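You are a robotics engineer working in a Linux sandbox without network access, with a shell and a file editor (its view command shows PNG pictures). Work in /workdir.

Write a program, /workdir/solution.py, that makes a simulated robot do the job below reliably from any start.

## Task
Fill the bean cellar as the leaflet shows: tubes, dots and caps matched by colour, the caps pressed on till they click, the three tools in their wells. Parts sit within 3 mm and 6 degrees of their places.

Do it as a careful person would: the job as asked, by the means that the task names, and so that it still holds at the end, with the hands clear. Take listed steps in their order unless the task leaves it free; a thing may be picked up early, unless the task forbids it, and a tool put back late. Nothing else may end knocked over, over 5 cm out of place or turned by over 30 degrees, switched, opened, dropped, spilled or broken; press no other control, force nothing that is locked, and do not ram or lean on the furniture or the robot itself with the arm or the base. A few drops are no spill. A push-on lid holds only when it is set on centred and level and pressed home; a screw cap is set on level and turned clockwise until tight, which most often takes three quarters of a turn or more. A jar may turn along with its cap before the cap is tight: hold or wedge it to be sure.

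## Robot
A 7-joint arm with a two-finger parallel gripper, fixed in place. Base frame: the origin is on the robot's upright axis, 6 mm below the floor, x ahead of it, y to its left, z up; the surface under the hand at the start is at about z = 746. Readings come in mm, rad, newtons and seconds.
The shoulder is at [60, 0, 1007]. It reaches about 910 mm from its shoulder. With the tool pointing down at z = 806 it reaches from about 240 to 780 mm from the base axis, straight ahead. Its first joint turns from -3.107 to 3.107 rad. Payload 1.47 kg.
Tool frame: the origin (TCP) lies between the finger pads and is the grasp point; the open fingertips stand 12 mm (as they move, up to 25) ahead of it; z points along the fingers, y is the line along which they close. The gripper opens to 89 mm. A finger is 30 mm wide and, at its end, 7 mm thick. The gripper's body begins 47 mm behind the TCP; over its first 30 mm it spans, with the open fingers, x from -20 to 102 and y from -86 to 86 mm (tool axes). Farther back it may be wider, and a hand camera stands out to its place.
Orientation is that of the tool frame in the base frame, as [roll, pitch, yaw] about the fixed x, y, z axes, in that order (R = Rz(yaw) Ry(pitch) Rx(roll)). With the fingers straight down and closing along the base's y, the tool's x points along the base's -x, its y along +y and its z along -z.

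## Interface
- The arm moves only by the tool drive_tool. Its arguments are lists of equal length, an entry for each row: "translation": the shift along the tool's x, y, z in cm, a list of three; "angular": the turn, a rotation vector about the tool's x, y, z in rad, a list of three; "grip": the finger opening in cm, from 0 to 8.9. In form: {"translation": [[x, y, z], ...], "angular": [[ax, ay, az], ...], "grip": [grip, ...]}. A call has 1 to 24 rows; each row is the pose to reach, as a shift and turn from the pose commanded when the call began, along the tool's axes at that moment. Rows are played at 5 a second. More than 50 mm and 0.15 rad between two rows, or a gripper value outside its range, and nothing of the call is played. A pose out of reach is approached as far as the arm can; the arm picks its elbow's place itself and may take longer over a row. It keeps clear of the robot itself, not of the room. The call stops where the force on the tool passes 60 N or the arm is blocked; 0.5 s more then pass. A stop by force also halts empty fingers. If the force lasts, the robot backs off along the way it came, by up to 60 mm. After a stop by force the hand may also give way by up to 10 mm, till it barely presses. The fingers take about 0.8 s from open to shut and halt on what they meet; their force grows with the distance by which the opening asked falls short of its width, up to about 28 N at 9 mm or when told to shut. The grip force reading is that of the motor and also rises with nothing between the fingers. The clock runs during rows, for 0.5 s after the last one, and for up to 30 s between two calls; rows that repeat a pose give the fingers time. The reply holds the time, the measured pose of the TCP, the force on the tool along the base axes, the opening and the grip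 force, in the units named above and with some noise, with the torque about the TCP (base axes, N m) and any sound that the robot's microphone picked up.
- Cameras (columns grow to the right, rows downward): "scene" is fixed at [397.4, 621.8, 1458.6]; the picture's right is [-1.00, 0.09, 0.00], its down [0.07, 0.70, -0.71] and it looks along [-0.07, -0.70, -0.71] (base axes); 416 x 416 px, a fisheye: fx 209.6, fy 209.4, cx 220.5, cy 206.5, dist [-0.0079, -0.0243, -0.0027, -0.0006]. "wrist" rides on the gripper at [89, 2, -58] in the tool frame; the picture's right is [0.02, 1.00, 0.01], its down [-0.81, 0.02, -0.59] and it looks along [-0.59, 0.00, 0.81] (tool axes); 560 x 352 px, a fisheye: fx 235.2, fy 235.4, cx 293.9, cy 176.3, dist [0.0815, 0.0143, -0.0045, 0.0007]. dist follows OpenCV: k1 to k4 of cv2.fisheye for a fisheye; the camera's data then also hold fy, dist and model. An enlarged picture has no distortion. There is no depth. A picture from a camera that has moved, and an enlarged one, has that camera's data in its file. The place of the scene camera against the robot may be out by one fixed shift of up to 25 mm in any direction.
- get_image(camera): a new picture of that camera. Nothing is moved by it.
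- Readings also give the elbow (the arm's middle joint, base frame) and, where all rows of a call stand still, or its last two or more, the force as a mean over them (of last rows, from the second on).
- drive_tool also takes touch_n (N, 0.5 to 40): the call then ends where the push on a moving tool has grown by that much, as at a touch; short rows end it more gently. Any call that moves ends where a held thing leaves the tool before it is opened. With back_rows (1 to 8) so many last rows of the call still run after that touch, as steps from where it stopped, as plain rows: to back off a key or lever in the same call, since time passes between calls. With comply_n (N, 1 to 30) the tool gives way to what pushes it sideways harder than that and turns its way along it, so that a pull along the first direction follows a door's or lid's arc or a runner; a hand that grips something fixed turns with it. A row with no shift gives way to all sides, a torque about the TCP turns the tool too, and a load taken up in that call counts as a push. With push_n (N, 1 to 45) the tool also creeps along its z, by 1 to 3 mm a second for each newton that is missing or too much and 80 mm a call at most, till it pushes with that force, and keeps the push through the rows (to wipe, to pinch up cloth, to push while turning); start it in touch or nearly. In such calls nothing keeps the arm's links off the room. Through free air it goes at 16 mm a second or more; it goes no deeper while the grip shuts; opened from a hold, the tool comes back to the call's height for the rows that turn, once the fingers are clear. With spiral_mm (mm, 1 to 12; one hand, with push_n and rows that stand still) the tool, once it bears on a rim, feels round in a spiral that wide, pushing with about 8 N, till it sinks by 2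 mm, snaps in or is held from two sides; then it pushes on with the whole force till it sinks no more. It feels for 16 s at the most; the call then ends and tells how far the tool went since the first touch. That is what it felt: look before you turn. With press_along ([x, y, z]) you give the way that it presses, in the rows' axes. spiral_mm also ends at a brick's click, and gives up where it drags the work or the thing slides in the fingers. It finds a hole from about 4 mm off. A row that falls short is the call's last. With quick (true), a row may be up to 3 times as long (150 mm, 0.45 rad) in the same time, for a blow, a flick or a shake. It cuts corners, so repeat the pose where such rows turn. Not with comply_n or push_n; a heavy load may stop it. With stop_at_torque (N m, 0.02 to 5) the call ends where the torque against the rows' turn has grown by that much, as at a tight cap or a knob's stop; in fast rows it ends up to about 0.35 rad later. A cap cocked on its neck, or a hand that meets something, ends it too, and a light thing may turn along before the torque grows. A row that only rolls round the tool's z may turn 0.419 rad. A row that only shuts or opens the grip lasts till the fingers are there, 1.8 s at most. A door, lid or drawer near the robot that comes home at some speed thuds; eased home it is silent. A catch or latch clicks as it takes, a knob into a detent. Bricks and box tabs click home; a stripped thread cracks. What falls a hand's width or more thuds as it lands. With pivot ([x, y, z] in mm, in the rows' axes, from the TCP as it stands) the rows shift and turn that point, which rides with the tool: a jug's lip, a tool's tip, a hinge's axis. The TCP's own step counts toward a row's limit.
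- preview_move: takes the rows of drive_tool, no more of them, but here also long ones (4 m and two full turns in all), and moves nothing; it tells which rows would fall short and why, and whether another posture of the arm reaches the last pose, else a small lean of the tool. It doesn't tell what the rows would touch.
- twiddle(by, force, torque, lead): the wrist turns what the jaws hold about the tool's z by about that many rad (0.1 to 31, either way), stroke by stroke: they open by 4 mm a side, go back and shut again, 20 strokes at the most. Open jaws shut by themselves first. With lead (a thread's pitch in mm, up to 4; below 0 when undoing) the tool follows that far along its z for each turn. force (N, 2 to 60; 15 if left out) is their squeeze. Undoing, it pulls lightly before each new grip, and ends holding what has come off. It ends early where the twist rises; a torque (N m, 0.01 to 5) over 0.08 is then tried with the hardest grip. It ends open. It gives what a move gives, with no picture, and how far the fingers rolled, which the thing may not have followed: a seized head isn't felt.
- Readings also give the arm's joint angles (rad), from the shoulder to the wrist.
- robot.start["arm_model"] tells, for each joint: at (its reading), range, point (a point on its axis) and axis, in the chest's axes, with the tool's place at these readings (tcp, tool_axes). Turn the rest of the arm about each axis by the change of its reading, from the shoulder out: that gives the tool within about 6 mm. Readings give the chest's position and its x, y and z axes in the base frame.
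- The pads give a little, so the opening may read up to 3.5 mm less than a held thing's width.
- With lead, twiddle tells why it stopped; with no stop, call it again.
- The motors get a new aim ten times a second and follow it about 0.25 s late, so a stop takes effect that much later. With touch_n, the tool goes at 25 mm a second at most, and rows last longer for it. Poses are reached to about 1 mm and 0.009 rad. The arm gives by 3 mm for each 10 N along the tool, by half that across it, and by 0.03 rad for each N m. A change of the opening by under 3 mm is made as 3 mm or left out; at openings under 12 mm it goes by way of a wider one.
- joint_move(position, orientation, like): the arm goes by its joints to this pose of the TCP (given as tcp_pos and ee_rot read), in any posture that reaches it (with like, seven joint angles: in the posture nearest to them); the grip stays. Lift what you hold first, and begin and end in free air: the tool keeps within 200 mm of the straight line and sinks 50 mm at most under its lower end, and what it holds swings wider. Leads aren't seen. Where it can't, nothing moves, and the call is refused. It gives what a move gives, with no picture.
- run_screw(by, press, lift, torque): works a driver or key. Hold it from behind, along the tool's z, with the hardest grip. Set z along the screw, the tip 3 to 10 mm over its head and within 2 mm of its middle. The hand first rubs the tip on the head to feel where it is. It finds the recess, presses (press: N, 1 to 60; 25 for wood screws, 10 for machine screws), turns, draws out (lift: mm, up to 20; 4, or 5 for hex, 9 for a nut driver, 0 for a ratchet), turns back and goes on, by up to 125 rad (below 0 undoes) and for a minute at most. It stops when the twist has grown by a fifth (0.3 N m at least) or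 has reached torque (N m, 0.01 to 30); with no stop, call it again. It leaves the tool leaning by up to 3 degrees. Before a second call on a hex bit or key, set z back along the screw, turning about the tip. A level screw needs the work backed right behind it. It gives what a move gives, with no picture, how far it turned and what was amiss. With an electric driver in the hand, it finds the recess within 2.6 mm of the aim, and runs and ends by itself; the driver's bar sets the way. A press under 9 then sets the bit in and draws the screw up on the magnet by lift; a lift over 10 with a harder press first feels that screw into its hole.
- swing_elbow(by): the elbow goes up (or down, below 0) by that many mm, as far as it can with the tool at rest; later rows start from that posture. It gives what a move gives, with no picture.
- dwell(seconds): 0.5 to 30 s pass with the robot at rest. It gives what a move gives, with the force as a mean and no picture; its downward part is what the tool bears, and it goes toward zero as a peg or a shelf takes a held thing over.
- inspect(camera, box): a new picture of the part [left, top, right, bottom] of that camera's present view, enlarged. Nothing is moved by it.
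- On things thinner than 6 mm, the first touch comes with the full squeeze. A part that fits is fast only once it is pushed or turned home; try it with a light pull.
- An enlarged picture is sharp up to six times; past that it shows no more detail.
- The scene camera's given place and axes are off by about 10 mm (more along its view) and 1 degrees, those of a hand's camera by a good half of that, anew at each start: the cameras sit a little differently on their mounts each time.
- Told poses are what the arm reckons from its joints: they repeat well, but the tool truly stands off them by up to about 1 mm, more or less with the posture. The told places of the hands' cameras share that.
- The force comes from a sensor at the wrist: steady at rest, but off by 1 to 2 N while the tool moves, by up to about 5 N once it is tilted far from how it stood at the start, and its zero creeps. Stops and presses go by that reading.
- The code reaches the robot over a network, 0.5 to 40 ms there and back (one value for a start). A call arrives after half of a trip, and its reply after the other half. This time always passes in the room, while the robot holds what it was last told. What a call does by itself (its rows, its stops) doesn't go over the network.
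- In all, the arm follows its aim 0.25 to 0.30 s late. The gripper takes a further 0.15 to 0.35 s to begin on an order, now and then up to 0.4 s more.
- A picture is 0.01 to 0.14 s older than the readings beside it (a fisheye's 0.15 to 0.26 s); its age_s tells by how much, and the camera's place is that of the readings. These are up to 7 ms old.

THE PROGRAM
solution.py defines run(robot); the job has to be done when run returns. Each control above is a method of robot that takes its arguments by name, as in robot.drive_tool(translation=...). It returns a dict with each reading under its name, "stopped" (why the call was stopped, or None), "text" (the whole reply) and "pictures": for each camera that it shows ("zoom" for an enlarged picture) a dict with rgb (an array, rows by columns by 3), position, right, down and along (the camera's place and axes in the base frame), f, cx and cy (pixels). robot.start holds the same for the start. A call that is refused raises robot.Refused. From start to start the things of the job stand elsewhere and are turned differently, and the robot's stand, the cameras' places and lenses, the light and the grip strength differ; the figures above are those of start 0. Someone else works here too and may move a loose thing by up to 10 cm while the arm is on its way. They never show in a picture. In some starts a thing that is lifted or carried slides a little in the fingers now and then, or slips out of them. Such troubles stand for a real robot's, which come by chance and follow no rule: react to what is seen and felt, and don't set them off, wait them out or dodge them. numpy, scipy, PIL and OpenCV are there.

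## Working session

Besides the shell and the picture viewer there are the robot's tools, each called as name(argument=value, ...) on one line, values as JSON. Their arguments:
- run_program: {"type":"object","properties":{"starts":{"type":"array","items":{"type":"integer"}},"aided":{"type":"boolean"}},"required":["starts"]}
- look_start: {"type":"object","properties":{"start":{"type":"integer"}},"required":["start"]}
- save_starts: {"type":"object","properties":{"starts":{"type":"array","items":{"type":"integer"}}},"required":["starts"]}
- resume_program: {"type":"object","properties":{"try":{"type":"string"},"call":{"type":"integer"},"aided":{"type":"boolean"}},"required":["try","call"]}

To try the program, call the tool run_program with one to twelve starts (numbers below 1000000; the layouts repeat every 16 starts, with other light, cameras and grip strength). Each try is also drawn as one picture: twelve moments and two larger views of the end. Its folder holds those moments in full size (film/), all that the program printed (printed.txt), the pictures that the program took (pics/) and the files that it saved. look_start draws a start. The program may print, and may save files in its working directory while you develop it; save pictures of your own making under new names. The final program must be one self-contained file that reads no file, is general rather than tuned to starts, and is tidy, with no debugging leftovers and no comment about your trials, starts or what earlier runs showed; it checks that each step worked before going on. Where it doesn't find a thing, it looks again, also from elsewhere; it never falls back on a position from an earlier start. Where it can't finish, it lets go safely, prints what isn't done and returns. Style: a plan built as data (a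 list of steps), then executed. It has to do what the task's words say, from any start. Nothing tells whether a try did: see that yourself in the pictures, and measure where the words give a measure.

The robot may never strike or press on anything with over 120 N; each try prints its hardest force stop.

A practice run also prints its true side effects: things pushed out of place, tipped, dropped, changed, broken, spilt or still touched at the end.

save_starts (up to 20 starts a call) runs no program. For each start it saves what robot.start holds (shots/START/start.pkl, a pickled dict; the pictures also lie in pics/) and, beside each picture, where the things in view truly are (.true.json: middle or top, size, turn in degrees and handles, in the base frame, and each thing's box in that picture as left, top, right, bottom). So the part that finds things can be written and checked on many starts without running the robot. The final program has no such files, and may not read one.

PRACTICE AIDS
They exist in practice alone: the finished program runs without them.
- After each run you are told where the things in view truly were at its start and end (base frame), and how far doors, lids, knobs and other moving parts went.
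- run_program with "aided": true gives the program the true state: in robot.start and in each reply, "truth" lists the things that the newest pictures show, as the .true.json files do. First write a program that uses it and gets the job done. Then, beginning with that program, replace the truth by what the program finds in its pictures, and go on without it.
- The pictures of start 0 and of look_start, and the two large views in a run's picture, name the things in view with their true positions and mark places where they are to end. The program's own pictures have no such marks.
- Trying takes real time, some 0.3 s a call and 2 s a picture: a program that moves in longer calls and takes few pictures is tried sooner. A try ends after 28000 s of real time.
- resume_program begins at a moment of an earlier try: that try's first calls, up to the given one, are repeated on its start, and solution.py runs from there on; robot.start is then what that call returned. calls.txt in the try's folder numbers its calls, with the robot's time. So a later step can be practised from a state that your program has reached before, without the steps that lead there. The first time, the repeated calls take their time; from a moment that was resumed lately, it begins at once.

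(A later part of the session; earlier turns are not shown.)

```bash
cd /workdir && cat src/h_job.py; cat dev/dbg.py
```

```text
# ---------------------------------------------------------------- the job

WELL_DEPTH = 28.0       # at scale 1, as the next two
CAP_OVERLAP = 12.0
RESTING_HEIGHTS = (0.0, 5.0, 16.0)  # on the table, in a board's well, on a board
LOOK_HEIGHT = 145.0     # of the TCP over the table
CARRY_HEIGHT = 230.0
SURVEY_HEIGHT = 315.0
SURVEY_POSES = ((-0.8, 440), (-0.5, 600), (-0.25, 440), (0.0, 560), (0.3, 440), (0.55, 600), (0.85, 440))


@dataclass(frozen=True)
class Step:
    """Put one part in its place: by the dot of its colour, or in a well."""
    shape: Shape
    colour: str = None
    well: int = None

    def __str__(self):
        return f"{self.colour} {self.shape.name}" if self.colour else self.shape.name


PLAN = ([Step(TUBE, colour) for colour in HUES] + [Step(CAP, colour) for colour in HUES]
        + [Step(FUNNEL, well=0), Step(MISTER, well=1), Step(BRUSH, well=2)])


@dataclass(frozen=True)
class Grasp:
    """How to take a part: the tool's axes, the TCP's offset from its foot, and the fingers' opening."""
    axes: np.ndarray
    offset: np.ndarray
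    opening: float


def upright_grasp(body, yaw, tilt, gap):
    axes = swing(UP, body.axis) @ tool_axes(yaw, tilt)
    width = body.scale * body.shape.width
    tips = body.scale * body.shape.grip_from
    aside = np.clip((body.scale * body.shape.grip_at - tips) * np.sin(tilt), -8, 8)
    if body.shape is CAP:
        aside = np.clip(40 * tilt, -6, 6)
    tips += (15 - abs(aside)) * abs(np.sin(tilt))
    return Grasp(axes, tips * body.axis - axes @ (-aside, 0.0, fingertip_reach(width)), width + 2 * gap)


def clearance(position, axes, opening, points):
    """The hand's least distance from the points, on its straight way down to a pose."""
    near = points[np.linalg.norm((points - position)[:, :2], axis=1) < 150]
    near = near[near[:, 2] > position[2] - 45]
    if not len(near):
        return 50.0
    local = (near - position - np.array([0, 15, 30, 50])[:, None, None] * UP) @ axes
    return box_distance(local, hand_boxes(opening)).min()


def colour_names(hues):
    """Give each hue a different one of the colour names."""
    gaps = np.nan_to_num(hue_gap(np.array(hues)[:, None], np.array(list(HUES.values()))), nan=90)
    return [list(HUES)[column] for column in linear_sum_assignment(gaps ** 2)[1]]


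class Job:
    def __init__(self, robot):
        self.arm = Arm(robot)
        self.block = None
        self.holes = {}     # colour -> its hole in the block's drawing
        self.bodies = {}    # step -> where its part stands
        self.hues = {}      # step -> its part's hue
        self.done = []
        self.held = None    # the part in the hand, in the tool's axes

    # -- getting about

    def height(self, over_table):
        return (self.block.table_z if self.block else ROUGH_TABLE_Z) + over_table

    def go(self, position, axes):
        if not self.arm.travel(position, axes):
            self.check_grip()
            self.arm.rise(self.height(SURVEY_HEIGHT))
            self.arm.unwind(polar(azimuth(position), 480, self.height(SURVEY_HEIGHT)), axes)
            if not self.arm.travel(position, axes):
                raise Trouble("the arm did not get there")

    def go_over(self, position, axes):
        """Rise, travel above everything and come down to a pose."""
        level = max(self.height(CARRY_HEIGHT), position[2])
        self.arm.rise(self.height(CARRY_HEIGHT))
        self.go(at_height(position, level), axes)
        if level > position[2] and not self.arm.line(position, rest=2):
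            raise Trouble("the way down was blocked")

    def others(self, step):
        return [body for other, body in self.bodies.items() if other != step]

    def obstacles(self, step):
        top = self.block.point(lattice(np.linspace(-140, 140, 29), np.linspace(-57.5, 57.5, 9)))
        return np.vstack([top] + [body.skin() for body in self.others(step)])

    # -- the block

    def find_block(self):
        arm = self.arm
        bearing = azimuth(arm.position)
        block = spot_block(View(arm.lens), at_height(arm.position, self.height(40)), 560)
        arm.rise(self.height(330))
        arm.unwind(polar(bearing, 460, self.height(340)), tool_axes(bearing, 0.3))
        bearings = sorted(np.arange(-1.8, 1.9, 0.45), key=lambda angle: abs(angle - bearing))
        while True:
            if block:
                self.go(*arm.facing_pose(block.top, tool_axes(azimuth(block.top), 0.55), 300))
                view = arm.close_up(block.rim())
                block = spot_block(view, block.top, 220)
                if block and fit_block(view, block, OPENINGS, (0, 1, 3, 4), (4, 2))[2] > 0.6:
                    return block, view
            if not bearings:
                raise Trouble("the block was not found")
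            bearing = bearings.pop(0)
            self.go(polar(bearing, 480, self.height(340)), tool_axes(bearing, 0.55))
            block = spot_block(arm.snapshot(), at_height(arm.position, self.height(40)), 450)

    def study_block(self):
        """Look at the block from many sides, which also tells how the camera sits on the hand."""
        arm = self.arm
        block, view = self.find_block()
        views = [view]
        for roll, tilt, distance, along in ((1.4, 0.0, 280, -30), (2.4, 0.0, 190, 50), (0.5, 0.0, 190, -50),
                                            (-1.0, 0.0, 190, 50), (-2.4, 0.0, 190, -50), (-1.4, 0.5, 300, 0)):
            axes = tool_axes(azimuth(block.top) + roll, tilt)
            pose = arm.facing_pose(block.point((along, 0)), axes, distance)
            if within_reach(*pose):
                self.go(*pose)
                views.append(arm.close_up(block.rim()))
        sightings = []
        for view in views:
            seen = spot_block(view, block.top, 220)
            if seen:
                sightings.append((view.picture, fit_block(view, seen, OPENINGS, (0, 1, 3, 4), (4, 2))[1]))
        fix, block, _ = calibrate(sightings, block)
        sightings = [(v.picture, block_edges(View(v.picture, fix), block, OPENINGS, 1.5)) for v in views]
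        arm.fix, self.block, misfit = calibrate(sightings, block)
        if misfit > 1.0:
            raise Trouble("the views of the block do not agree")
        views = [View(view.picture, arm.fix) for view in views]
        hues = [hue_of([(view, self.block.point(dot[None])) for view in views]) for dot in DOTS]
        self.holes = dict(zip(colour_names(hues), HOLES))

    def seat(self, step):
        """The part of a step as it is to end."""
        scale = self.block.scale
        foot = self.block.point(self.holes[step.colour] if step.colour else WELLS[step.well])
        lift = TUBE.height - CAP_OVERLAP if step.shape is CAP else 0.0
        return Body(step.shape, scale, foot + scale * (lift - WELL_DEPTH) * UP)

    def follow_block(self, view, hiders):
        """Measure the block anew by the dots and holes that show."""
        marks = [i for i, mark in enumerate(self.block.point(MARKS))
                 if not any(body.hides(view.eye, mark[None], 3.0)[0] for body in hiders)]
        block, _, share = fit_block(view, self.block, marks, (0, 1, 3), (4, 2, 1.2))
        if share > 0.6:
            self.block = block
        return share > 0.6

    # -- the parts on the table

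    def survey(self):
        views = []
        for offset, distance in SURVEY_POSES:
            bearing = azimuth(self.block.top) + offset
            self.go(polar(bearing, distance, self.height(SURVEY_HEIGHT)), tool_axes(bearing, 0.57))
            views.append(self.arm.snapshot())
        survey = Survey(views)
        ground = lattice(np.arange(-900, 1000, 5), np.arange(-900, 900, 5), [self.height(0)])
        ground = ground[(np.abs(radius(ground.T) - 570) < 310)
                        & (np.abs(wrap(azimuth(ground.T) - azimuth(self.block.top))) < 1.3)]
        for shape in (CAP, FUNNEL, TUBE, MISTER, BRUSH):
            steps = [step for step in PLAN if step.shape is shape]
            trials = Body(shape, self.block.scale, ground + (16 if shape is CAP else 2.5) * UP)
            found = [body for _, body in survey.search(trials, len(steps))]
            hues = [survey.hue(body) for body in found]
            if steps[0].colour:
                steps = [Step(shape, colour) for colour in colour_names(hues)]
            self.bodies.update(zip(steps, found))
            self.hues.update(zip(steps, hues))

    def examine(self, step, expected):
        """Measure a standing part near where it is expected; None where it is not there."""
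        view = self.arm.close_up(expected.skin())
        ticks = np.arange(-6, 6.1, 1.5)
        body, share = measure(view, expected, np.eye(3), lattice(ticks, ticks, (-4, 0, 4), [0], [0]),
                              np.array([10, 10, 10, 0.3, 0.3]), self.others(step))
        if share < 0.5:
            return None, view
        return body, view

    def rested(self, step, body, view):
        """The body measured again, given that it stands at the nearest resting height."""
        z = min((self.height(body.scale * h) for h in RESTING_HEIGHTS), key=lambda z: abs(z - body.foot[2]))
        sight = body.middle - view.eye
        guess = replace(body, foot=body.foot + sight * (z - body.foot[2]) / sight[2], axis=UP)
        return refine(view, guess, np.eye(3), np.array([10, 10, 0.05, 0.1, 0.1]), np.full(5, 0.01),
                      self.others(step))[0]

    # -- taking a part

    def placing_yaw(self, step, held, tilt):
        """The cost and the yaw of the best way to hold a part over its seat."""
        seat = self.seat(step)
        points = np.vstack([np.zeros((1, 3))] + [body.skin() for other, body in self.bodies.items()
                            if other != step and np.linalg.norm((body.foot - seat.foot)[:2]) > 10])
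        options = []
        for angle in np.arange(0, 2 * np.pi, np.pi / 6):
            axes = tool_axes(self.block.yaw + angle, tilt)
            position = seat.foot - axes @ held.foot
            if not (within_reach(position, axes) and within_reach(at_height(position, self.height(CARRY_HEIGHT)), axes)):
                continue
            room = clearance(position, axes, held.scale * held.shape.width + 10, points)
            roll = abs(wrap(self.block.yaw + angle - azimuth(position)))
            options.append((5 * max(0, 4 - room) - min(room, 10) + roll + 4 * max(0, roll - 2.2), self.block.yaw + angle))
        return min(options, default=(np.inf, None))

    def choose_grasp(self, step):
        body, points = self.bodies[step], self.obstacles(step)
        options = []
        for tilt in (0.0, 0.1, 0.2, -0.15, 0.3, 0.4, 0.5, 0.6, 0.7):
            if options and min(options, key=lambda option: option[0])[0] < 30 * abs(tilt) - 20:
                break
            model = upright_grasp(body, 0.0, tilt, 0.0)
            placing, _ = self.placing_yaw(step, replace(body, foot=-model.offset @ model.axes), tilt)
            for roll, gap in itertools.product(np.arange(-2.4, 2.41, 0.15), (7.0, 4.0)):
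                grasp = upright_grasp(body, azimuth(body.foot) + roll, tilt, gap)
                position = body.foot + grasp.offset
                if not all(within_reach(at_height(position, z), grasp.axes)
                           for z in (position[2], self.height(CARRY_HEIGHT))):
                    continue
                room = clearance(position, grasp.axes, grasp.opening, points)
                cost = 5 * max(0, 4 - room) - min(room, 10) + 1.5 * (7 - gap) + abs(roll) + 30 * abs(tilt)
                options.append((cost + placing, grasp))
        cost, grasp = min(options, key=lambda option: option[0], default=(np.inf, None))
        if not np.isfinite(cost):
            raise Trouble("it is out of reach")
        return grasp

    def take(self, step):
        arm = self.arm
        grasp = self.choose_grasp(step)
        arm.opening = grasp.opening
        self.go_over(at_height(self.bodies[step].foot + grasp.offset, self.height(LOOK_HEIGHT)), grasp.axes)
        body, view = self.examine(step, self.bodies[step])
        if body is None:
            raise Trouble("it is no longer where it was")
        body = self.bodies[step] = self.rested(step, body, view)
        position = body.foot + grasp.offset
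        arm.line(at_height(position, body.at(body.shape.height)[2] + 38))
        if not arm.line(position, step=5.0, touch_n=8) and arm.position[2] - position[2] > 2.5:
            raise Trouble("the fingers met something on the way down")
        width = body.scale * body.shape.width
        arm.set_opening(width - 12)
        if abs(arm.width - width + 1) > 3.5:
            raise Trouble("the fingers did not close on it")
        held = body.moved(arm.axes.T, -arm.position @ arm.axes)
        self.held = replace(held, foot=held.foot * (1, 0, 1), axis=unit(held.axis * (1, 0, 1)))
        del self.bodies[step]
        arm.line(arm.aim + 20 * body.axis, step=7.0)

    def check_grip(self):
        if self.held and self.arm.width < self.held.scale * self.held.shape.width - 7:
            self.held = None
            raise Trouble("it slipped out of the fingers")

    def in_hand(self):
        return self.held.moved(self.arm.axes, self.arm.position)

    def gauge_held(self, view):
        """Measure how the part sits in the fingers, where it may have slid or swivelled."""
        arm, body = self.arm, self.in_hand()
        across = unit(np.cross(body.axis, arm.axes[:, 1]))
        frame = np.column_stack([across, np.cross(body.axis, across), body.axis])
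        kept, kept_share = refine(view, body, frame, np.array([0.5, 0.5, 0.15, 1.0, 1.5]), np.full(5, 0.01))
        nudges = lattice(np.arange(-9, 9.1, 1.5), [0], np.arange(-24, 9.1, 1.5), [0], np.arange(-24, 24.1, 2))
        slid, slid_share = measure(view, body, frame, nudges, np.array([5, 0.5, 10, 1.0, 10]))
        if max(kept_share, slid_share) < 0.35:
            raise Trouble("it does not show in the fingers")
        body = slid if slid_share > kept_share + 0.06 else kept
        self.held = body.moved(arm.axes.T, -arm.position @ arm.axes)

    # -- setting a part down

    def pose_for(self, foot, axes):
        """The pose near these axes at which the held part stands upright on a point."""
        axes = swing(axes @ self.held.axis, UP) @ axes
        return foot - axes @ self.held.foot, axes

    def mouth(self, step):
        """Where the part's foot is as it starts to go in or on."""
        return self.seat(step).foot + self.block.scale * (CAP_OVERLAP if step.shape is CAP else WELL_DEPTH) * UP

    def carry(self, step):
        arm = self.arm
        tilt = np.arcsin(self.held.axis[0])
        _, yaw = self.placing_yaw(step, self.held, tilt)
        position, axes = self.pose_for(self.mouth(step), tool_axes(yaw, tilt))
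        self.go_over(at_height(position, self.height(CARRY_HEIGHT)), axes)
        self.check_grip()
        self.gauge_held(arm.close_up(self.in_hand().skin()))
        self.follow_block(arm.close_up(self.block.rim()), [self.in_hand(), *self.others(step)])
        arm.line(*self.pose_for(self.mouth(step) + 25 * UP, axes))
        arm.line(*self.pose_for(self.mouth(step) + 6 * UP, axes), step=5.0, rest=2, touch_n=5)

    def line_up(self, step):
        arm = self.arm
        self.check_grip()
        around = at_height(self.mouth(step), self.block.top[2]) + 55 * heading(np.arange(8) * np.pi / 4)
        view = arm.close_up(np.vstack([self.in_hand().skin(), around]))
        self.gauge_held(view)
        self.follow_block(view, [self.in_hand(), *self.others(step)])

    def depth(self, step):
        return self.mouth(step)[2] - self.in_hand().foot[2]

    def enter(self, step):
        """Tap at the mouth, and in a small ring round it, till the part goes in."""
        arm = self.arm
        offsets = [np.zeros(3)] * 2 + list(0.7 * heading(np.arange(6) * np.pi / 3))
        for count, offset in enumerate(offsets):
            if count < 2:
                self.line_up(step)
            arm.line(*self.pose_for(self.mouth(step) + offset + 2 * UP, arm.aim_axes))
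            arm.line(arm.aim - 7 * UP, step=0.8, touch_n=2.5)
            if self.depth(step) > 3:
                return
            arm.line(arm.aim + 2.5 * UP, rest=2)
        arm.line(*self.pose_for(self.mouth(step), arm.aim_axes))
        arm.play([(arm.aim, arm.aim_axes)] * 3, push_n=8, spiral_mm=4, press_along=(-UP @ arm.aim_axes).tolist())
        if self.depth(step) < 3:
            raise Trouble("it did not go in")

    def let_go(self):
        self.arm.set_opening(self.held.scale * self.held.shape.width + 10)
        self.held = None

    def press(self, step):
        """Press a cap home with the shut fingers."""
        arm, seat = self.arm, self.seat(step)
        top = seat.at(CAP.height) + fingertip_reach(0.0) * UP
        axes = swing(arm.aim_axes[:, 2], -UP) @ arm.aim_axes
        arm.line(top + 25 * UP, axes)
        arm.set_opening(0.0)
        arm.line(top - 2 * UP, step=2.0, touch_n=5)
        arm.line(top - 14 * UP, step=1.0, touch_n=35)
        arm.rise(top[2] + 45, rest=2)

    def place(self, step):
        arm = self.arm
        self.carry(step)
        arm.sounds.clear()
        self.enter(step)
        rest = self.in_hand().foot[2] - self.seat(step).foot[2]
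        if step.shape is CAP:
            arm.line(arm.aim - (rest + 3) * UP, step=1.0, touch_n=12)
        else:
            arm.line(arm.aim - (rest - 0.3) * UP, step=3.0, touch_n=8)
        self.bodies[step] = self.in_hand()
        self.let_go()
        arm.rise(self.height(LOOK_HEIGHT + 15), rest=2)
        if step.shape is CAP and not arm.sounds:
            self.press(step)
        body, _ = self.examine(step, self.seat(step))
        if body is None or np.linalg.norm(body.middle - self.seat(step).middle) > 3:
            raise Trouble("it does not sit in its place")
        self.bodies[step] = self.seat(step)


def run(robot):
    job = Job(robot)
    job.study_block()
    job.survey()
    for step in PLAN:
        job.take(step)
        job.place(step)
        job.done.append(step)


# ======== practice harness (not part of the final program)
import pickle as _pk, traceback as _tb, time as _time
_G = dict(job=None, truth={}, fits=[], n=0, clock=0., step=None, ev=[], taps=0)
_f = open('trace.txt', 'w')
np.set_printoptions(precision=2, suppress=True, linewidth=200)
def _log(*a): print('[%d %.0fs]' % (_G['n'], _G['clock']), *a, file=_f, flush=True)
def _name(step):
    return {'tube': '%s bean tube' % step.colour, 'cap': '%s tube cap' % step.colour, 'funnel': 'bean funnel', 'mister': 'bean mister', 'brush': 'grinder brush'}[step.shape.name]
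def _tr(step):
    t = _G['truth'].get(_name(step)) if step else None
    return '' if not t else 'T%s tilt %s' % (t['centre'], t['tilt'])
class _Spy:
    def __init__(s, r): s.r = r; s.start = r.start; s.Refused = r.Refused
    def __getattr__(s, name):
        def call(**kw):
            _G['n'] += 1
            try: r = getattr(s.r, name)(**kw)
            except Exception as e: _log(name, 'REFUSED', e); raise
            for t in r.get('truth') or []: _G['truth'][t['name']] = t
            if 'tcp_pos' in r:
                _G['clock'] = r['clock']
                extra = [l[:110] for l in r['text'].split('\n') if not l.startswith(('clock', 'tcp_pos', 'ee_rot', 'contact_f', 'mean f', 'wrist_t', 'grip_w', 'finger_f', 'joint', 'elbow', 'chest'))]
                extra = [l.replace('the force on the tool changed by as much as was asked', 'TOUCH').split('; the commanded')[0] for l in extra]
                _log('  ', name[:5], len(kw.get('grip', [])), {k: v for k, v in kw.items() if k.endswith(('_n', '_mm'))} or '', r['tcp_pos'], 'F', r['contact_force'], 'w', r['grip_width'], r['finger_force'], 'q3 %.1f q7 %.1f' % (r['joint angles'][2], r['joint angles'][6]), *extra, _tr(_G['step']))
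                for l in extra:
                    if 'TOUCH' not in l and l != 'heard: snap': _G['ev'].append('%d:%s' % (_G['n'], l[:50]))
            return r
        return call
def _hook(owner, name, after=None):
    old = globals()[name] if owner is None else getattr(owner, name, None)
    if old is None: return
    def new(*a, **k):
        if owner is not None:
            if len(a) > 1 and isinstance(a[1], Step): _G['step'] = a[1]
            _G['job'] = a[0]
            if after is None: _log(name.upper(), *[x for x in a[1:] if isinstance(x, Step)])
        try: r = old(*a, **k)
        except Trouble as e:
            if not hasattr(e, 'seen'): e.seen = 1; _log('TROUBLE', name, e); _G['ev'].append('%d:%s %s!' % (_G['n'], _G['step'], e))
            raise
        if after: after(r, *a)
        return r
    if owner is None: globals()[name] = new
    else: setattr(owner, name, new)
def _m(r, view, body, frame, nudges, spread, others=()):
    enc = lambda b: (b.shape.name, b.scale, b.foot, b.axis)
    _G['fits'].append(dict(n=_G['n'], step=str(_G['step']), pic={k: v for k, v in view.picture.items() if k not in ('rgb', 'covered')}, fix=_G['job'].arm.fix, guess=enc(body), fit=enc(r[0]), share=r[1], others=[enc(o) for o in others], held=_G['job'].held is not None, truth=_G['truth'].get(_name(_G['step'])) if _G['step'] else None))
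    _log('measure', 'share %.2f' % r[1], 'd', (r[0].at(body.shape.grip_at) - body.at(body.shape.grip_at)) @ frame, 'axis', np.degrees((r[0].axis - body.axis) @ frame)[:2], 'mid', r[0].middle, _tr(_G['step']))
_hook(None, 'measure', _m)
_hook(None, 'calibrate', lambda r, *a: _log('calibrate', len(a[0]), r[0][:3], np.degrees(r[0][3:]), r[1], r[2]))
_oldsearch = Survey.search
def _search(self, trials, count, *a, **k):
    r = _oldsearch(self, trials, count + 1, *a, **k); _log('search', trials.shape.name, [('%.2f' % s, b.middle.round().tolist(), round(np.degrees(b.lean))) for s, b in r]); return r[:count]
Survey.search = _search
for _n in ('study_block', 'survey', 'take', 'carry', 'enter', 'press', 'let_go', 'place', 'seek', 'recover', 'set_upright', 'set_aside', 'perform', 'final_check'): _hook(Job, _n)
_hook(Job, 'gauge_held', lambda r, j, *a: _log('held', j.held.foot, np.degrees(j.held.axis[:2]), 'mid', j.in_hand().middle))
_hook(Job, 'follow_block', lambda r, j, *a: _log('block', r, j.block.top, '%.2f' % np.degrees(j.block.yaw)))
_hook(Job, 'depth', lambda r, j, s: (_G.update(taps=_G['taps'] + (r < 3)), _log('depth %.2f' % r, 'off', (j.in_hand().foot - j.mouth(s)) @ j.arm.axes[:, :2])))
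_hook(Job, 'choose_grasp', lambda r, j, s, *a: _log('grasp euler', Rotation.from_matrix(r.axes).as_euler('xyz'), 'az %.2f' % azimuth(j.bodies[s].foot), 'open %.0f' % r.opening, 'room %.1f' % clearance(j.bodies[s].foot + r.offset, r.axes, r.opening, j.obstacles(s))))
_run = run
def run(robot):
    t0 = _time.time()
    try: _run(_Spy(robot))
    except Exception: _log(_tb.format_exc()); print('CRASH', _tb.format_exc()[-300:])
    _pk.dump(_G['fits'], open('fits.pkl', 'wb'))
    print('done', len(_G['job'].done), 'missed taps', _G['taps'], 'real %.0f' % (_time.time() - t0), ' ; '.join(_G['ev'])[:900])
```

```bash
cd /workdir && ls runs/009_start0 runs/009_start0/film && sed -n 1,140p runs/009_start0/trace.txt | cut -c1-260
```

```text
runs/009_start0:
calls.txt
film
film.png
fits.pkl
pics
printed.txt
solution.py
trace.txt

runs/009_start0/film:
00_0s.png
01_23s.png
02_48s.png
03_73s.png
04_90s.png
05_109s.png
06_140s.png
07_168s.png
08_201s.png
09_238s.png
10_296s.png
11_344s.png
[0 0s] STUDY_BLOCK
[1 1s]    drive 3  [431.1, 181.6, 1076.8] F [-0.1, -0.4, 0.2] w 88.9 0.0 q3 -0.6 q7 -2.5 
[2 5s]    joint 0  [473.6, 201.8, 1085.5] F [0.1, -0.1, 0.3] w 88.9 0.1 q3 -0.0 q7 0.0 
[3 7s]    drive 8  [460.2, 270.2, 990.5] F [0.4, -0.5, 0.4] w 88.9 0.1 q3 0.1 q7 -0.0 
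[5 11s]    drive 17  [468.3, 356.5, 979.2] F [0.0, 0.0, -0.1] w 88.9 0.0 q3 -0.0 q7 -1.3 
[7 14s]    drive 13  [557.5, 278.8, 898.5] F [0.1, 0.0, 0.0] w 88.9 0.2 q3 0.0 q7 -2.5 
[9 19s]    drive 20  [466.0, 330.5, 898.8] F [0.2, -0.1, 0.2] w 88.9 0.1 q3 -0.2 q7 -0.5 
[11 23s]    drive 17  [553.6, 283.5, 898.4] F [0.0, 0.0, 0.2] w 88.9 0.0 q3 -0.4 q7 0.8 
[13 27s]    drive 16  [471.5, 334.6, 898.5] F [0.0, 0.0, 0.1] w 88.9 0.1 q3 -0.6 q7 2.3 
[15 30s]    drive 14  [471.7, 350.2, 993.3] F [-0.2, -0.1, 0.2] w 88.9 0.0 q3 -0.5 q7 1.8 
[16 30s] calibrate 7 [-1.96  1.26 -0.99] [ 0.79  0.44 -0.08] Block(top=array([515.08, 308.08, 786.3 ]), yaw=np.float64(-0.5435092594533831), scale=np.float64(1.0099459603442758)) 0.22939879711521072
[16 30s] calibrate 7 [-1.96  1.27 -0.99] [ 0.79  0.44 -0.08] Block(top=array([515.09, 308.08, 786.31]), yaw=np.float64(-0.5435140048741492), scale=np.float64(1.0099488666720864)) 0.2262037803151724
[16 30s] SURVEY
[17 35s]    drive 18  [490.5, -89.5, 1060.7] F [0.1, -0.1, 0.3] w 88.9 0.1 q3 -0.8 q7 0.7 
[19 38s]    drive 11  [657.2, 56.9, 1061.5] F [0.2, -0.6, 0.4] w 88.9 0.0 q3 -1.5 q7 0.5 
[21 40s]    drive 11  [473.6, 149.0, 1061.1] F [0.3, -0.5, 0.3] w 88.9 0.1 q3 -0.8 q7 0.7 
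[23 43s]    drive 10  [523.3, 313.9, 1061.6] F [0.7, -0.5, 0.5] w 88.9 0.1 q3 -1.2 q7 0.4 
[25 45s]    drive 10  [334.9, 342.6, 1061.0] F [0.4, -0.5, 0.4] w 88.9 0.0 q3 -0.7 q7 0.6 
[27 48s]    drive 11  [306.9, 546.2, 1060.7] F [0.6, -0.2, 0.4] w 88.9 0.0 q3 -1.4 q7 -0.1 
[29 51s]    drive 11  [115.1, 436.5, 1060.6] F [0.4, -0.4, 0.4] w 88.9 0.1 q3 -0.6 q7 0.5 
[30 51s] search cap [('0.79', [402.0, 501.0, 768.0], 0), ('0.74', [301.0, 584.0, 771.0], 0), ('0.73', [326.0, 484.0, 771.0], 0), ('0.72', [357.0, 529.0, 768.0], 0), ('0.66', [250.0, 502.0, 771.0], 0), ('0.64', [369.0, 442.0, 771.0], 0), ('0.26', [729.0, 352.0,
[30 51s] search funnel [('0.51', [244.0, 397.0, 781.0], 0), ('0.16', [495.0, 610.0, 781.0], 0)]
[30 51s] search tube [('0.53', [603.0, 14.0, 790.0], 0), ('0.51', [612.0, 110.0, 790.0], 0), ('0.51', [647.0, -35.0, 790.0], 0), ('0.49', [171.0, 548.0, 790.0], 0), ('0.43', [560.0, 63.0, 793.0], 0), ('0.41', [657.0, 61.0, 790.0], 0), ('0.15', [729.0, 354.0, 7
[30 51s] search mister [('0.41', [761.0, 87.0, 788.0], 0), ('0.15', [352.0, -128.0, 786.0], 0)]
[30 51s] search brush [('0.57', [695.0, 163.0, 793.0], 0), ('0.27', [605.0, 15.0, 791.0], 0)]
[30 51s] TAKE red tube
[30 51s] grasp euler [ 3.14  0.   -0.12] az 0.03 open 44 room 15.1
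[31 60s]    drive 24  [602.7, 13.8, 975.1] F [0.1, 0.0, 0.2] w 44.5 0.1 q3 -2.0 q7 0.5 T[603.0, 14.0, 796.0] tilt 0
[32 62s]    drive 5  [602.3, 14.4, 890.8] F [0.0, 0.1, 0.2] w 44.5 0.0 q3 -2.1 q7 0.5 T[603.0, 14.0, 796.0] tilt 0
[33 62s] measure share 0.84 d [ 0.29 -0.84  4.82] axis [-0.03  0.04] mid [603.3   13.14 795.16] T[603.0, 14.0, 796.0] tilt 0
[34 63s]    drive 1  [603.1, 13.5, 877.4] F [0.0, -0.2, 0.2] w 44.5 0.2 q3 -2.1 q7 0.5 T[603.0, 14.0, 796.0] tilt 0
[35 65s]    drive 10 {'touch_n': 8} [602.7, 13.4, 829.3] F [0.2, -0.2, 0.0] w 44.5 0.1 q3 -2.2 q7 0.6 T[603.0, 14.0, 796.0] tilt 0
[36 67s]    drive 2  [602.7, 13.4, 829.5] F [-0.2, -0.2, 0.4] w 30.4 27.7 q3 -2.2 q7 0.6 T[603.0, 14.0, 796.0] tilt 0
[37 68s]    drive 3  [603.1, 12.9, 849.4] F [-0.3, -0.1, -0.5] w 30.4 28.0 q3 -2.1 q7 0.6 T[604.0, 14.0, 816.0] tilt 0
[37 68s] PLACE red tube
[37 68s] CARRY red tube
[38 70s]    drive 5  [602.9, 12.8, 975.3] F [-0.1, -0.2, -0.6] w 30.4 28.1 q3 -2.0 q7 0.5 T[603.0, 14.0, 941.0] tilt 0
[39 73s]    drive 16  [432.2, 390.1, 976.3] F [-0.1, -0.1, -0.4] w 30.4 27.8 q3 -1.8 q7 0.2 T[432.0, 392.0, 943.0] tilt 0
[40 73s] measure share 0.81 d [-0.32 -0.13 -0.67] axis [-0.77 -0.1 ] mid [432.79 390.95 941.53] T[432.0, 392.0, 943.0] tilt 0
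[40 73s] held [ 1.54  0.01 79.21] [-0.88  0.1 ] mid [432.79 390.95 941.53]
[41 73s] block True [515.1  307.64 786.31] -31.15
[42 75s]    drive 3  [432.3, 391.3, 890.9] F [-0.2, 0.2, -0.1] w 30.4 28.0 q3 -1.9 q7 0.3 T[432.0, 392.0, 857.0] tilt 1
[43 77s]    drive 6 {'touch_n': 5} [432.6, 390.1, 871.5] F [-0.1, 0.1, -0.5] w 30.4 27.4 q3 -1.9 q7 0.3 T[432.0, 391.0, 838.0] tilt 1
[43 77s] ENTER red tube
[44 77s] measure share 0.68 d [-7.25  0.26 -8.84] axis [-12.06   0.36] mid [432.12 388.97 828.48] T[432.0, 391.0, 838.0] tilt 1
[44 77s] held [ 1.23 -0.23 79.19] [-0.8   0.07] mid [432.62 390.15 836.74]
[44 77s] block True [514.87 307.48 786.31] -31.06
[45 78s]    drive 1  [432.3, 390.1, 867.9] F [0.0, -0.2, -0.2] w 30.4 27.6 q3 -1.9 q7 0.3 T[432.0, 391.0, 834.0] tilt 1
[46 81s]    drive 9 {'touch_n': 2.5} [432.4, 390.3, 861.0] F [-0.1, 0.0, -0.4] w 30.4 27.7 q3 -1.9 q7 0.3 T[432.0, 391.0, 827.0] tilt 1
[46 81s] depth 4.51 off [0.3  0.36]
[47 83s]    drive 8 {'touch_n': 8} [432.6, 390.4, 836.8] F [-0.2, 0.0, -0.4] w 30.4 28.1 q3 -2.0 q7 0.3 T[432.0, 391.0, 803.0] tilt 1
[47 83s] LET_GO
[48 84s]    drive 2  [432.7, 390.4, 836.9] F [-0.2, -0.1, 0.1] w 40.0 0.0 q3 -2.0 q7 0.3 T[431.0, 391.0, 803.0] tilt 0
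[49 86s]    drive 5  [432.6, 389.9, 906.3] F [0.0, 0.0, 0.2] w 40.0 0.2 q3 -1.9 q7 0.2 T[431.0, 391.0, 803.0] tilt 0
[50 86s] measure share 0.82 d [-0.11 -0.12 -0.76] axis [-0.04 -0.05] mid [432.04 390.23 801.71] T[431.0, 391.0, 803.0] tilt 0
[50 86s] TAKE orange tube
[50 86s] grasp euler [-3.14  0.    1.37] az 1.37 open 44 room 104.7
[51 88s]    drive 3  [432.6, 390.1, 976.3] F [0.0, -0.2, -0.1] w 43.9 0.0 q3 -1.8 q7 0.2 T[170.0, 546.0, 791.0] tilt 0
[52 89s]    drive 13  [367.2, 450.8, 976.3] F [0.1, -0.1, 0.0] w 43.9 0.0 q3 -1.6 q7 0.4 out of reach, approached as far as the arm can: row 4 (row 4: joint 1 at its end (1 is at the shoulder); short T[170.0, 546.0, 791.0] tilt 0
[53 90s]    drive 3  [368.3, 450.1, 990.9] F [-0.3, 0.0, 0.1] w 43.9 0.0 q3 -1.6 q7 0.4 out of reach, approached as far as the arm can: row 1 (row 1: joint 1 at its end (1 is at the shoulder); short T[170.0, 546.0, 791.0] tilt 0
[54 93s]    joint 0  [154.9, 470.3, 1060.8] F [0.0, 0.0, 0.1] w 43.9 0.1 q3 -0.1 q7 0.0 T[170.0, 546.0, 791.0] tilt 0
[55 95s]    drive 8  [171.2, 548.1, 976.0] F [0.0, -0.1, 0.2] w 43.9 0.0 q3 -0.1 q7 -0.0 T[170.0, 546.0, 791.0] tilt 0
[56 96s]    drive 5  [171.4, 547.7, 891.3] F [0.0, -0.2, 0.1] w 43.9 0.1 q3 -0.1 q7 -0.0 T[170.0, 546.0, 791.0] tilt 0
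[57 96s] measure share 0.89 d [ 0.43 -1.99 -0.4 ] axis [-0.06  0.06] mid [171.46 545.98 789.94] T[170.0, 546.0, 791.0] tilt 0
[58 98s]    drive 1  [171.2, 546.3, 873.4] F [-0.3, -0.3, 0.2] w 43.9 0.1 q3 -0.1 q7 -0.0 T[170.0, 546.0, 791.0] tilt 0
[59 100s]    drive 10 {'touch_n': 8} [171.7, 547.0, 824.8] F [-0.1, -0.2, 0.3] w 43.9 0.0 q3 -0.1 q7 -0.0 T[170.0, 546.0, 791.0] tilt 0
[60 102s]    drive 2  [171.8, 547.0, 825.0] F [-0.1, -0.1, 0.5] w 29.6 27.7 q3 -0.1 q7 -0.0 T[170.0, 546.0, 791.0] tilt 0
[61 103s]    drive 3  [171.4, 546.9, 845.1] F [-0.2, -0.2, -0.8] w 29.6 27.6 q3 -0.1 q7 -0.0 T[170.0, 546.0, 811.0] tilt 0
[61 103s] PLACE orange tube
[61 103s] CARRY orange tube
[62 105s]    drive 5  [171.3, 545.8, 975.8] F [-0.2, -0.1, -0.5] w 29.6 27.5 q3 -0.1 q7 -0.0 T[170.0, 545.0, 937.0] tilt 0
[63 109s]    drive 20  [471.6, 365.5, 975.2] F [-0.2, -0.4, -0.7] w 29.6 28.2 q3 -0.5 q7 1.2 T[470.0, 367.0, 937.0] tilt 0
[64 109s] measure share 0.68 d [  2.03  -0.15 -23.95] axis [ 3.83 -0.04] mid [471.05 365.93 916.64] T[470.0, 367.0, 937.0] tilt 0
[64 109s] held [ -3.43   0.1  102.9 ] [3.75 0.04] mid [471.05 365.93 916.64]
[65 109s] block True [514.8  308.04 786.31] -31.12
[66 111s]    drive 3  [468.0, 368.8, 913.9] F [-0.1, -0.3, -0.4] w 29.6 28.1 q3 -0.5 q7 1.2 T[468.0, 369.0, 875.0] tilt 4
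[67 113s]    drive 6 {'touch_n': 5} [468.1, 369.1, 894.7] F [-0.1, -0.4, -0.5] w 29.6 28.1 q3 -0.5 q7 1.2 T[468.0, 369.0, 856.0] tilt 4
[67 113s] ENTER orange tube
[68 113s] measure share 0.72 d [ -0.48  -0.02 -24.52] axis [2.99 0.59] mid [469.01 368.12 811.74] T[469.0, 369.0, 856.0] tilt 4
[68 113s] held [ -9.24   0.84 127.  ] [ 6.73 -0.55] mid [469.01 368.12 811.74]
[68 113s] block True [514.62 307.84 786.31] -31.11
[69 114s]    drive 1  [465.7, 369.1, 915.4] F [-0.2, -0.1, -0.6] w 29.6 28.1 q3 -0.6 q7 1.3 T[468.0, 368.0, 877.0] tilt 7
[70 117s]    drive 9 {'touch_n': 2.5} [465.3, 369.2, 908.5] F [-0.2, -0.2, -0.3] w 29.6 28.3 q3 -0.6 q7 1.3 T[468.0, 369.0, 870.0] tilt 7
[70 117s] depth 4.99 off [-0.21  0.43]
[71 119s]    drive 8 {'touch_n': 8} [465.5, 370.0, 885.2] F [0.0, -0.3, -0.7] w 29.6 28.2 q3 -0.5 q7 1.3 T[468.0, 369.0, 847.0] tilt 7
[71 119s] LET_GO
[72 120s]    drive 2  [465.6, 370.1, 885.2] F [0.0, -0.5, 0.1] w 40.0 0.1 q3 -0.5 q7 1.3 T[470.0, 368.0, 803.0] tilt 0
[73 121s]    drive 3  [465.3, 369.2, 906.4] F [-0.1, -0.3, 0.1] w 40.0 0.1 q3 -0.5 q7 1.3 T[470.0, 368.0, 803.0] tilt 0
[74 121s] measure share 0.90 d [ 0.08  0.18 -0.33] axis [-0.04  0.03] mid [470.97 367.44 802.13] T[470.0, 368.0, 803.0] tilt 0
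[74 121s] TAKE yellow tube
[74 121s] grasp euler [ 3.14  0.   -0.06] az -0.06 open 44 room 30.4
[75 123s]    drive 3  [465.4, 369.6, 975.2] F [-0.2, -0.2, -0.1] w 43.9 0.1 q3 -0.5 q7 1.3 T[647.0, -34.0, 796.0] tilt 0
[76 127s]    drive 17  [647.5, -34.8, 975.9] F [-0.2, -0.1, 0.2] w 43.9 0.1 q3 -0.7 q7 -0.2 T[647.0, -34.0, 796.0] tilt 0
[77 128s]    drive 5  [647.3, -34.6, 890.0] F [-0.2, 0.0, -0.1] w 43.9 0.0 q3 -0.6 q7 -0.2 T[647.0, -34.0, 796.0] tilt 0
[78 128s] measure share 0.87 d [ 0.42 -0.42  5.08] axis [0.1 0. ] mid [647.37 -35.42 795.42] T[647.0, -34.0, 796.0] tilt 0
[79 130s]    drive 1  [647.2, -35.1, 877.8] F [0.0, -0.3, 0.1] w 43.9 0.1 q3 -0.6 q7 -0.2 T[647.0, -34.0, 796.0] tilt 0
[80 132s]    drive 10 {'touch_n': 8} [647.0, -36.0, 829.6] F [0.0, -0.1, 0.2] w 43.9 0.1 q3 -0.6 q7 -0.3 T[647.0, -34.0, 796.0] tilt 0
[81 134s]    drive 2  [647.0, -35.9, 829.7] F [-0.2, -0.4, 0.2] w 29.9 27.7 q3 -0.6 q7 -0.3 T[647.0, -35.0, 796.0] tilt 0
[82 135s]    drive 3  [647.4, -35.1, 849.8] F [-0.2, -0.3, -0.7] w 29.9 28.1 q3 -0.6 q7 -0.3 T[648.0, -34.0, 816.0] tilt 0
[82 135s] PLACE yellow tube
[82 135s] CARRY yellow tube
[83 136s]    drive 5  [647.0, -35.8, 975.3] F [-0.1, 0.1, -1.0] w 29.9 28.1 q3 -0.6 q7 -0.2 T[648.0, -35.0, 941.0] tilt 0
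[84 140s]    drive 16  [509.7, 344.0, 975.4] F [-0.1, -0.2, -0.6] w 29.9 27.6 q3 -0.6 q7 1.1 T[509.0, 345.0, 942.0] tilt 0
[85 140s] measure share 0.66 d [-7.26 -0.08 -8.68] axis [-11.63  -0.06] mid [508.56 344.7  932.98] T[509.0, 345.0, 942.0] tilt 0
[85 140s] held [ 1.12  0.43 78.81] [-0.72 -0.14] mid [509.96 343.54 941.02]
[86 140s] block True [514.76 307.81 786.31] -31.11
[87 142s]    drive 3  [510.7, 343.4, 890.7] F [0.1, 0.2, -0.2] w 29.9 27.9 q3 -0.5 q7 1.0 T[510.0, 344.0, 857.0] tilt 0
[88 144s]    drive 6 {'touch_n': 5} [510.2, 344.0, 870.8] F [0.0, -0.3, -0.8] w 29.9 27.7 q3 -0.5 q7 1.0 T[510.0, 345.0, 837.0] tilt 0
[88 144s] ENTER yellow tube
[89 144s] measure share 0.73 d [  0.32   0.27 -23.26] axis [ 2.88 -0.12] mid [509.72 344.47 813.19] T[510.0, 345.0, 837.0] tilt 0
[89 144s] held [ 1.19  0.07 78.81] [-0.93 -0.03] mid [510.41 343.97 836.42]
[89 144s] block True [514.84 307.64 786.31] -31.13
[90 146s]    drive 1  [510.5, 344.1, 867.7] F [0.2, -0.1, -0.6] w 29.9 27.7 q3 -0.5 q7 1.0 T[510.0, 345.0, 834.0] tilt 1
[91 148s]    drive 9 {'touch_n': 2.5} [510.5, 343.8, 860.3] F [-0.2, -0.2, -0.6] w 29.9 27.9 q3 -0.5 q7 1.0 T[510.0, 345.0, 827.0] tilt 1
[91 148s] depth 4.83 off [ 0.16 -0.39]
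[92 150s]    drive 8 {'touch_n': 8} [510.2, 343.9, 837.0] F [0.0, -0.3, -0.3] w 29.9 27.8 q3 -0.5 q7 1.0 T[509.0, 345.0, 803.0] tilt 1
[92 150s] LET_GO
[93 152s]    drive 2  [510.1, 343.9, 837.0] F [-0.1, -0.2, 0.1] w 40.0 0.1 q3 -0.5 q7 1.0 T[509.0, 345.0, 803.0] tilt 0
[94 153s]    drive 5  [510.2, 343.7, 905.9] F [-0.1, -0.2, 0.0] w 40.0 0.1 q3 -0.6 q7 1.0 T[509.0, 345.0, 803.0] tilt 0
[95 153s] measure share 0.91 d [-0.61  0.78 -0.72] axis [-0.1   0.03] mid [509.45 344.36 801.75] T[509.0, 345.0, 803.0] tilt 0
[95 153s] TAKE green tube
[95 153s] grasp euler [3.14 0.   0.05] az 0.20 open 44 room 11.7
[96 155s]    drive 3  [510.4, 343.6, 975.4] F [0.0, -0.1, -0.5] w 43.9 0.0 q3 -0.6 q7 1.1 T[612.0, 111.0, 796.0] tilt 0
[97 158s]    drive 12  [612.7, 110.0, 975.7] F [-0.1, -0.1, 0.1] w 43.9 0.1 q3 -0.6 q7 0.0 T[612.0, 111.0, 796.0] tilt 0
[98 160s]    drive 5  [612.2, 109.8, 890.7] F [-0.1, -0.2, 0.2] w 43.9 0.0 q3 -0.6 q7 -0.0 T[612.0, 111.0, 796.0] tilt 0
[99 160s] measure share 0.85 d [ 0.12 -0.52  5.18] axis [0.12 0.07] mid [612.06 109.45 795.53] T[612.0, 111.0, 796.0] tilt 0
[100 161s]    drive 1  [612.6, 109.4, 878.0] F [0.0, 0.0, 0.3] w 43.9 0.1 q3 -0.6 q7 -0.1 T[612.0, 111.0, 796.0] tilt 0
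[101 164s]    drive 10 {'touch_n': 8} [612.4, 109.5, 830.0] F [0.1, -0.3, 0.3] w 43.9 0.1 q3 -0.6 q7 -0.1 T[612.0, 111.0, 796.0] tilt 0
[102 165s]    drive 2  [612.4, 109.5, 830.0] F [0.0, -0.2, 0.3] w 30.4 27.7 q3 -0.6 q7 -0.1 T[612.0, 111.0, 796.0] tilt 0
[103 166s]    drive 3  [612.2, 109.3, 850.1] F [-0.1, -0.1, -0.7] w 30.4 27.8 q3 -0.6 q7 -0.1 T[612.0, 111.0, 816.0] tilt 0
[103 166s] PLACE green tube
[103 166s] CARRY green tube
[104 168s]    drive 5  [611.9, 110.1, 976.6] F [0.0, 0.0, -0.7] w 30.4 27.5 q3 -0.6 q7 0.0 T[611.0, 111.0, 942.0] tilt 0
[105 170s]    drive 11  [548.2, 320.2, 975.0] F [-0.1, -0.4, -0.5] w 30.4 27.4 q3 -0.6 q7 1.0 T[547.0, 321.0, 941.0] tilt 0
[106 170s] measure share 0.75 d [  0.07   0.17 -23.65] axis [1.09 0.22] mid [547.76 320.43 916.75] T[547.0, 321.0, 941.0] tilt 0
[106 170s] held [ 0.21  0.03 79.03] [-0.78 -0.24] mid [547.97 320.46 940.4 ]
[107 170s] block True [515.07 308.05 786.31] -31.10
[108 173s]    drive 3  [549.3, 319.7, 890.0] F [0.0, -0.2, -0.7] w 30.4 28.1 q3 -0.6 q7 0.9 T[548.0, 321.0, 856.0] tilt 0
[109 175s]    drive 6 {'touch_n': 5} [549.2, 319.9, 870.7] F [0.1, -0.1, -0.5] w 30.4 27.8 q3 -0.6 q7 0.9 T[548.0, 321.0, 837.0] tilt 1
[109 175s] ENTER green tube
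```

```bash
cd /workdir && tail -32 runs/009_start0/trace.txt | cut -c1-260
```

```text
[204 320s]    drive 4  [471.3, 366.2, 904.5] F [-0.1, -0.3, -0.1] w 46.0 0.1 q3 -0.5 q7 1.2 T[471.0, 368.0, 845.0] tilt 0
[204 320s] PRESS orange cap
[205 321s]    drive 1  [470.3, 367.4, 901.1] F [0.1, -0.6, -0.3] w 46.0 0.1 q3 -0.5 q7 1.2 T[471.0, 368.0, 845.0] tilt 0
[206 323s]    drive 2  [470.3, 367.4, 901.2] F [0.0, -0.2, 0.1] w 0.0 21.3 q3 -0.5 q7 1.2 T[471.0, 368.0, 845.0] tilt 0
[207 326s]    drive 14 {'touch_n': 5} [471.0, 367.7, 878.6] F [0.0, -0.5, 0.7] w 0.0 22.0 q3 -0.5 q7 1.1 stopped in row 14: TOUCH T[471.0, 368.0, 845.0] tilt 0
[208 330s]    drive 16 {'touch_n': 35} [472.6, 369.1, 878.4] F [-4.0, -2.4, 22.6] w 0.0 21.9 q3 -0.4 q7 1.1 T[472.0, 370.0, 845.0] tilt 1
[209 332s]    drive 4  [470.9, 367.2, 914.1] F [0.1, -0.1, 0.2] w 0.0 21.5 q3 -0.5 q7 1.2 T[470.0, 368.0, 845.0] tilt 0
[210 332s] measure share 0.98 d [ 0.34 -0.41  0.85] axis [ 0.06 -0.03] mid [471.12 366.88 844.72] T[470.0, 368.0, 845.0] tilt 0
[210 332s] TAKE yellow cap
[210 332s] grasp euler [3.14 0.   1.18] az 1.18 open 50 room 53.3
[211 333s]    drive 2  [471.0, 366.7, 971.1] F [-0.1, -0.1, 0.0] w 50.4 0.0 q3 -0.5 q7 1.2 T[299.0, 583.0, 772.0] tilt 0
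[212 338s]    drive 19  [300.7, 583.6, 972.3] F [0.2, -0.4, 0.0] w 50.4 0.1 q3 -0.1 q7 -0.0 T[299.0, 583.0, 772.0] tilt 0
[213 339s]    drive 5  [300.9, 583.8, 887.4] F [0.2, -0.1, 0.1] w 50.4 0.1 q3 -0.1 q7 -0.0 T[299.0, 583.0, 772.0] tilt 0
[214 339s] measure share 0.97 d [-0.26 -1.28 -0.55] axis [-0.01 -0.  ] mid [300.74 582.72 770.44] T[299.0, 583.0, 772.0] tilt 0
[215 341s]    drive 3  [300.3, 581.9, 815.4] F [-0.1, 0.2, 0.0] w 50.4 0.1 q3 -0.1 q7 -0.0 T[252.0, 520.0, 772.0] tilt 0
[216 342s]    drive 6 {'touch_n': 8} [301.0, 582.8, 786.3] F [-0.1, -0.1, -0.1] w 50.4 0.1 q3 -0.1 q7 -0.0 T[252.0, 520.0, 772.0] tilt 0
[217 344s]    drive 2  [300.9, 582.9, 787.3] F [0.1, -0.3, 0.0] w 24.4 0.1 q3 -0.1 q7 -0.0 T[252.0, 520.0, 771.0] tilt 0
[217 344s] TROUBLE take the fingers did not close on it
[217 344s] Traceback (most recent call last):
  File "solution.py", line 1186, in run
    try: _run(_Spy(robot))
         ~~~~^^^^^^^^^^^^^
  File "solution.py", line 1119, in run
    job.take(step)
    ~~~~~~~~^^^^^^
  File "solution.py", line 1160, in new
    try: r = old(*a, **k)
             ~~~^^^^^^^^^
  File "solution.py", line 1000, in take
    raise Trouble("the fingers did not close on it")
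<run_path>.Trouble: the fingers did not close on it
```

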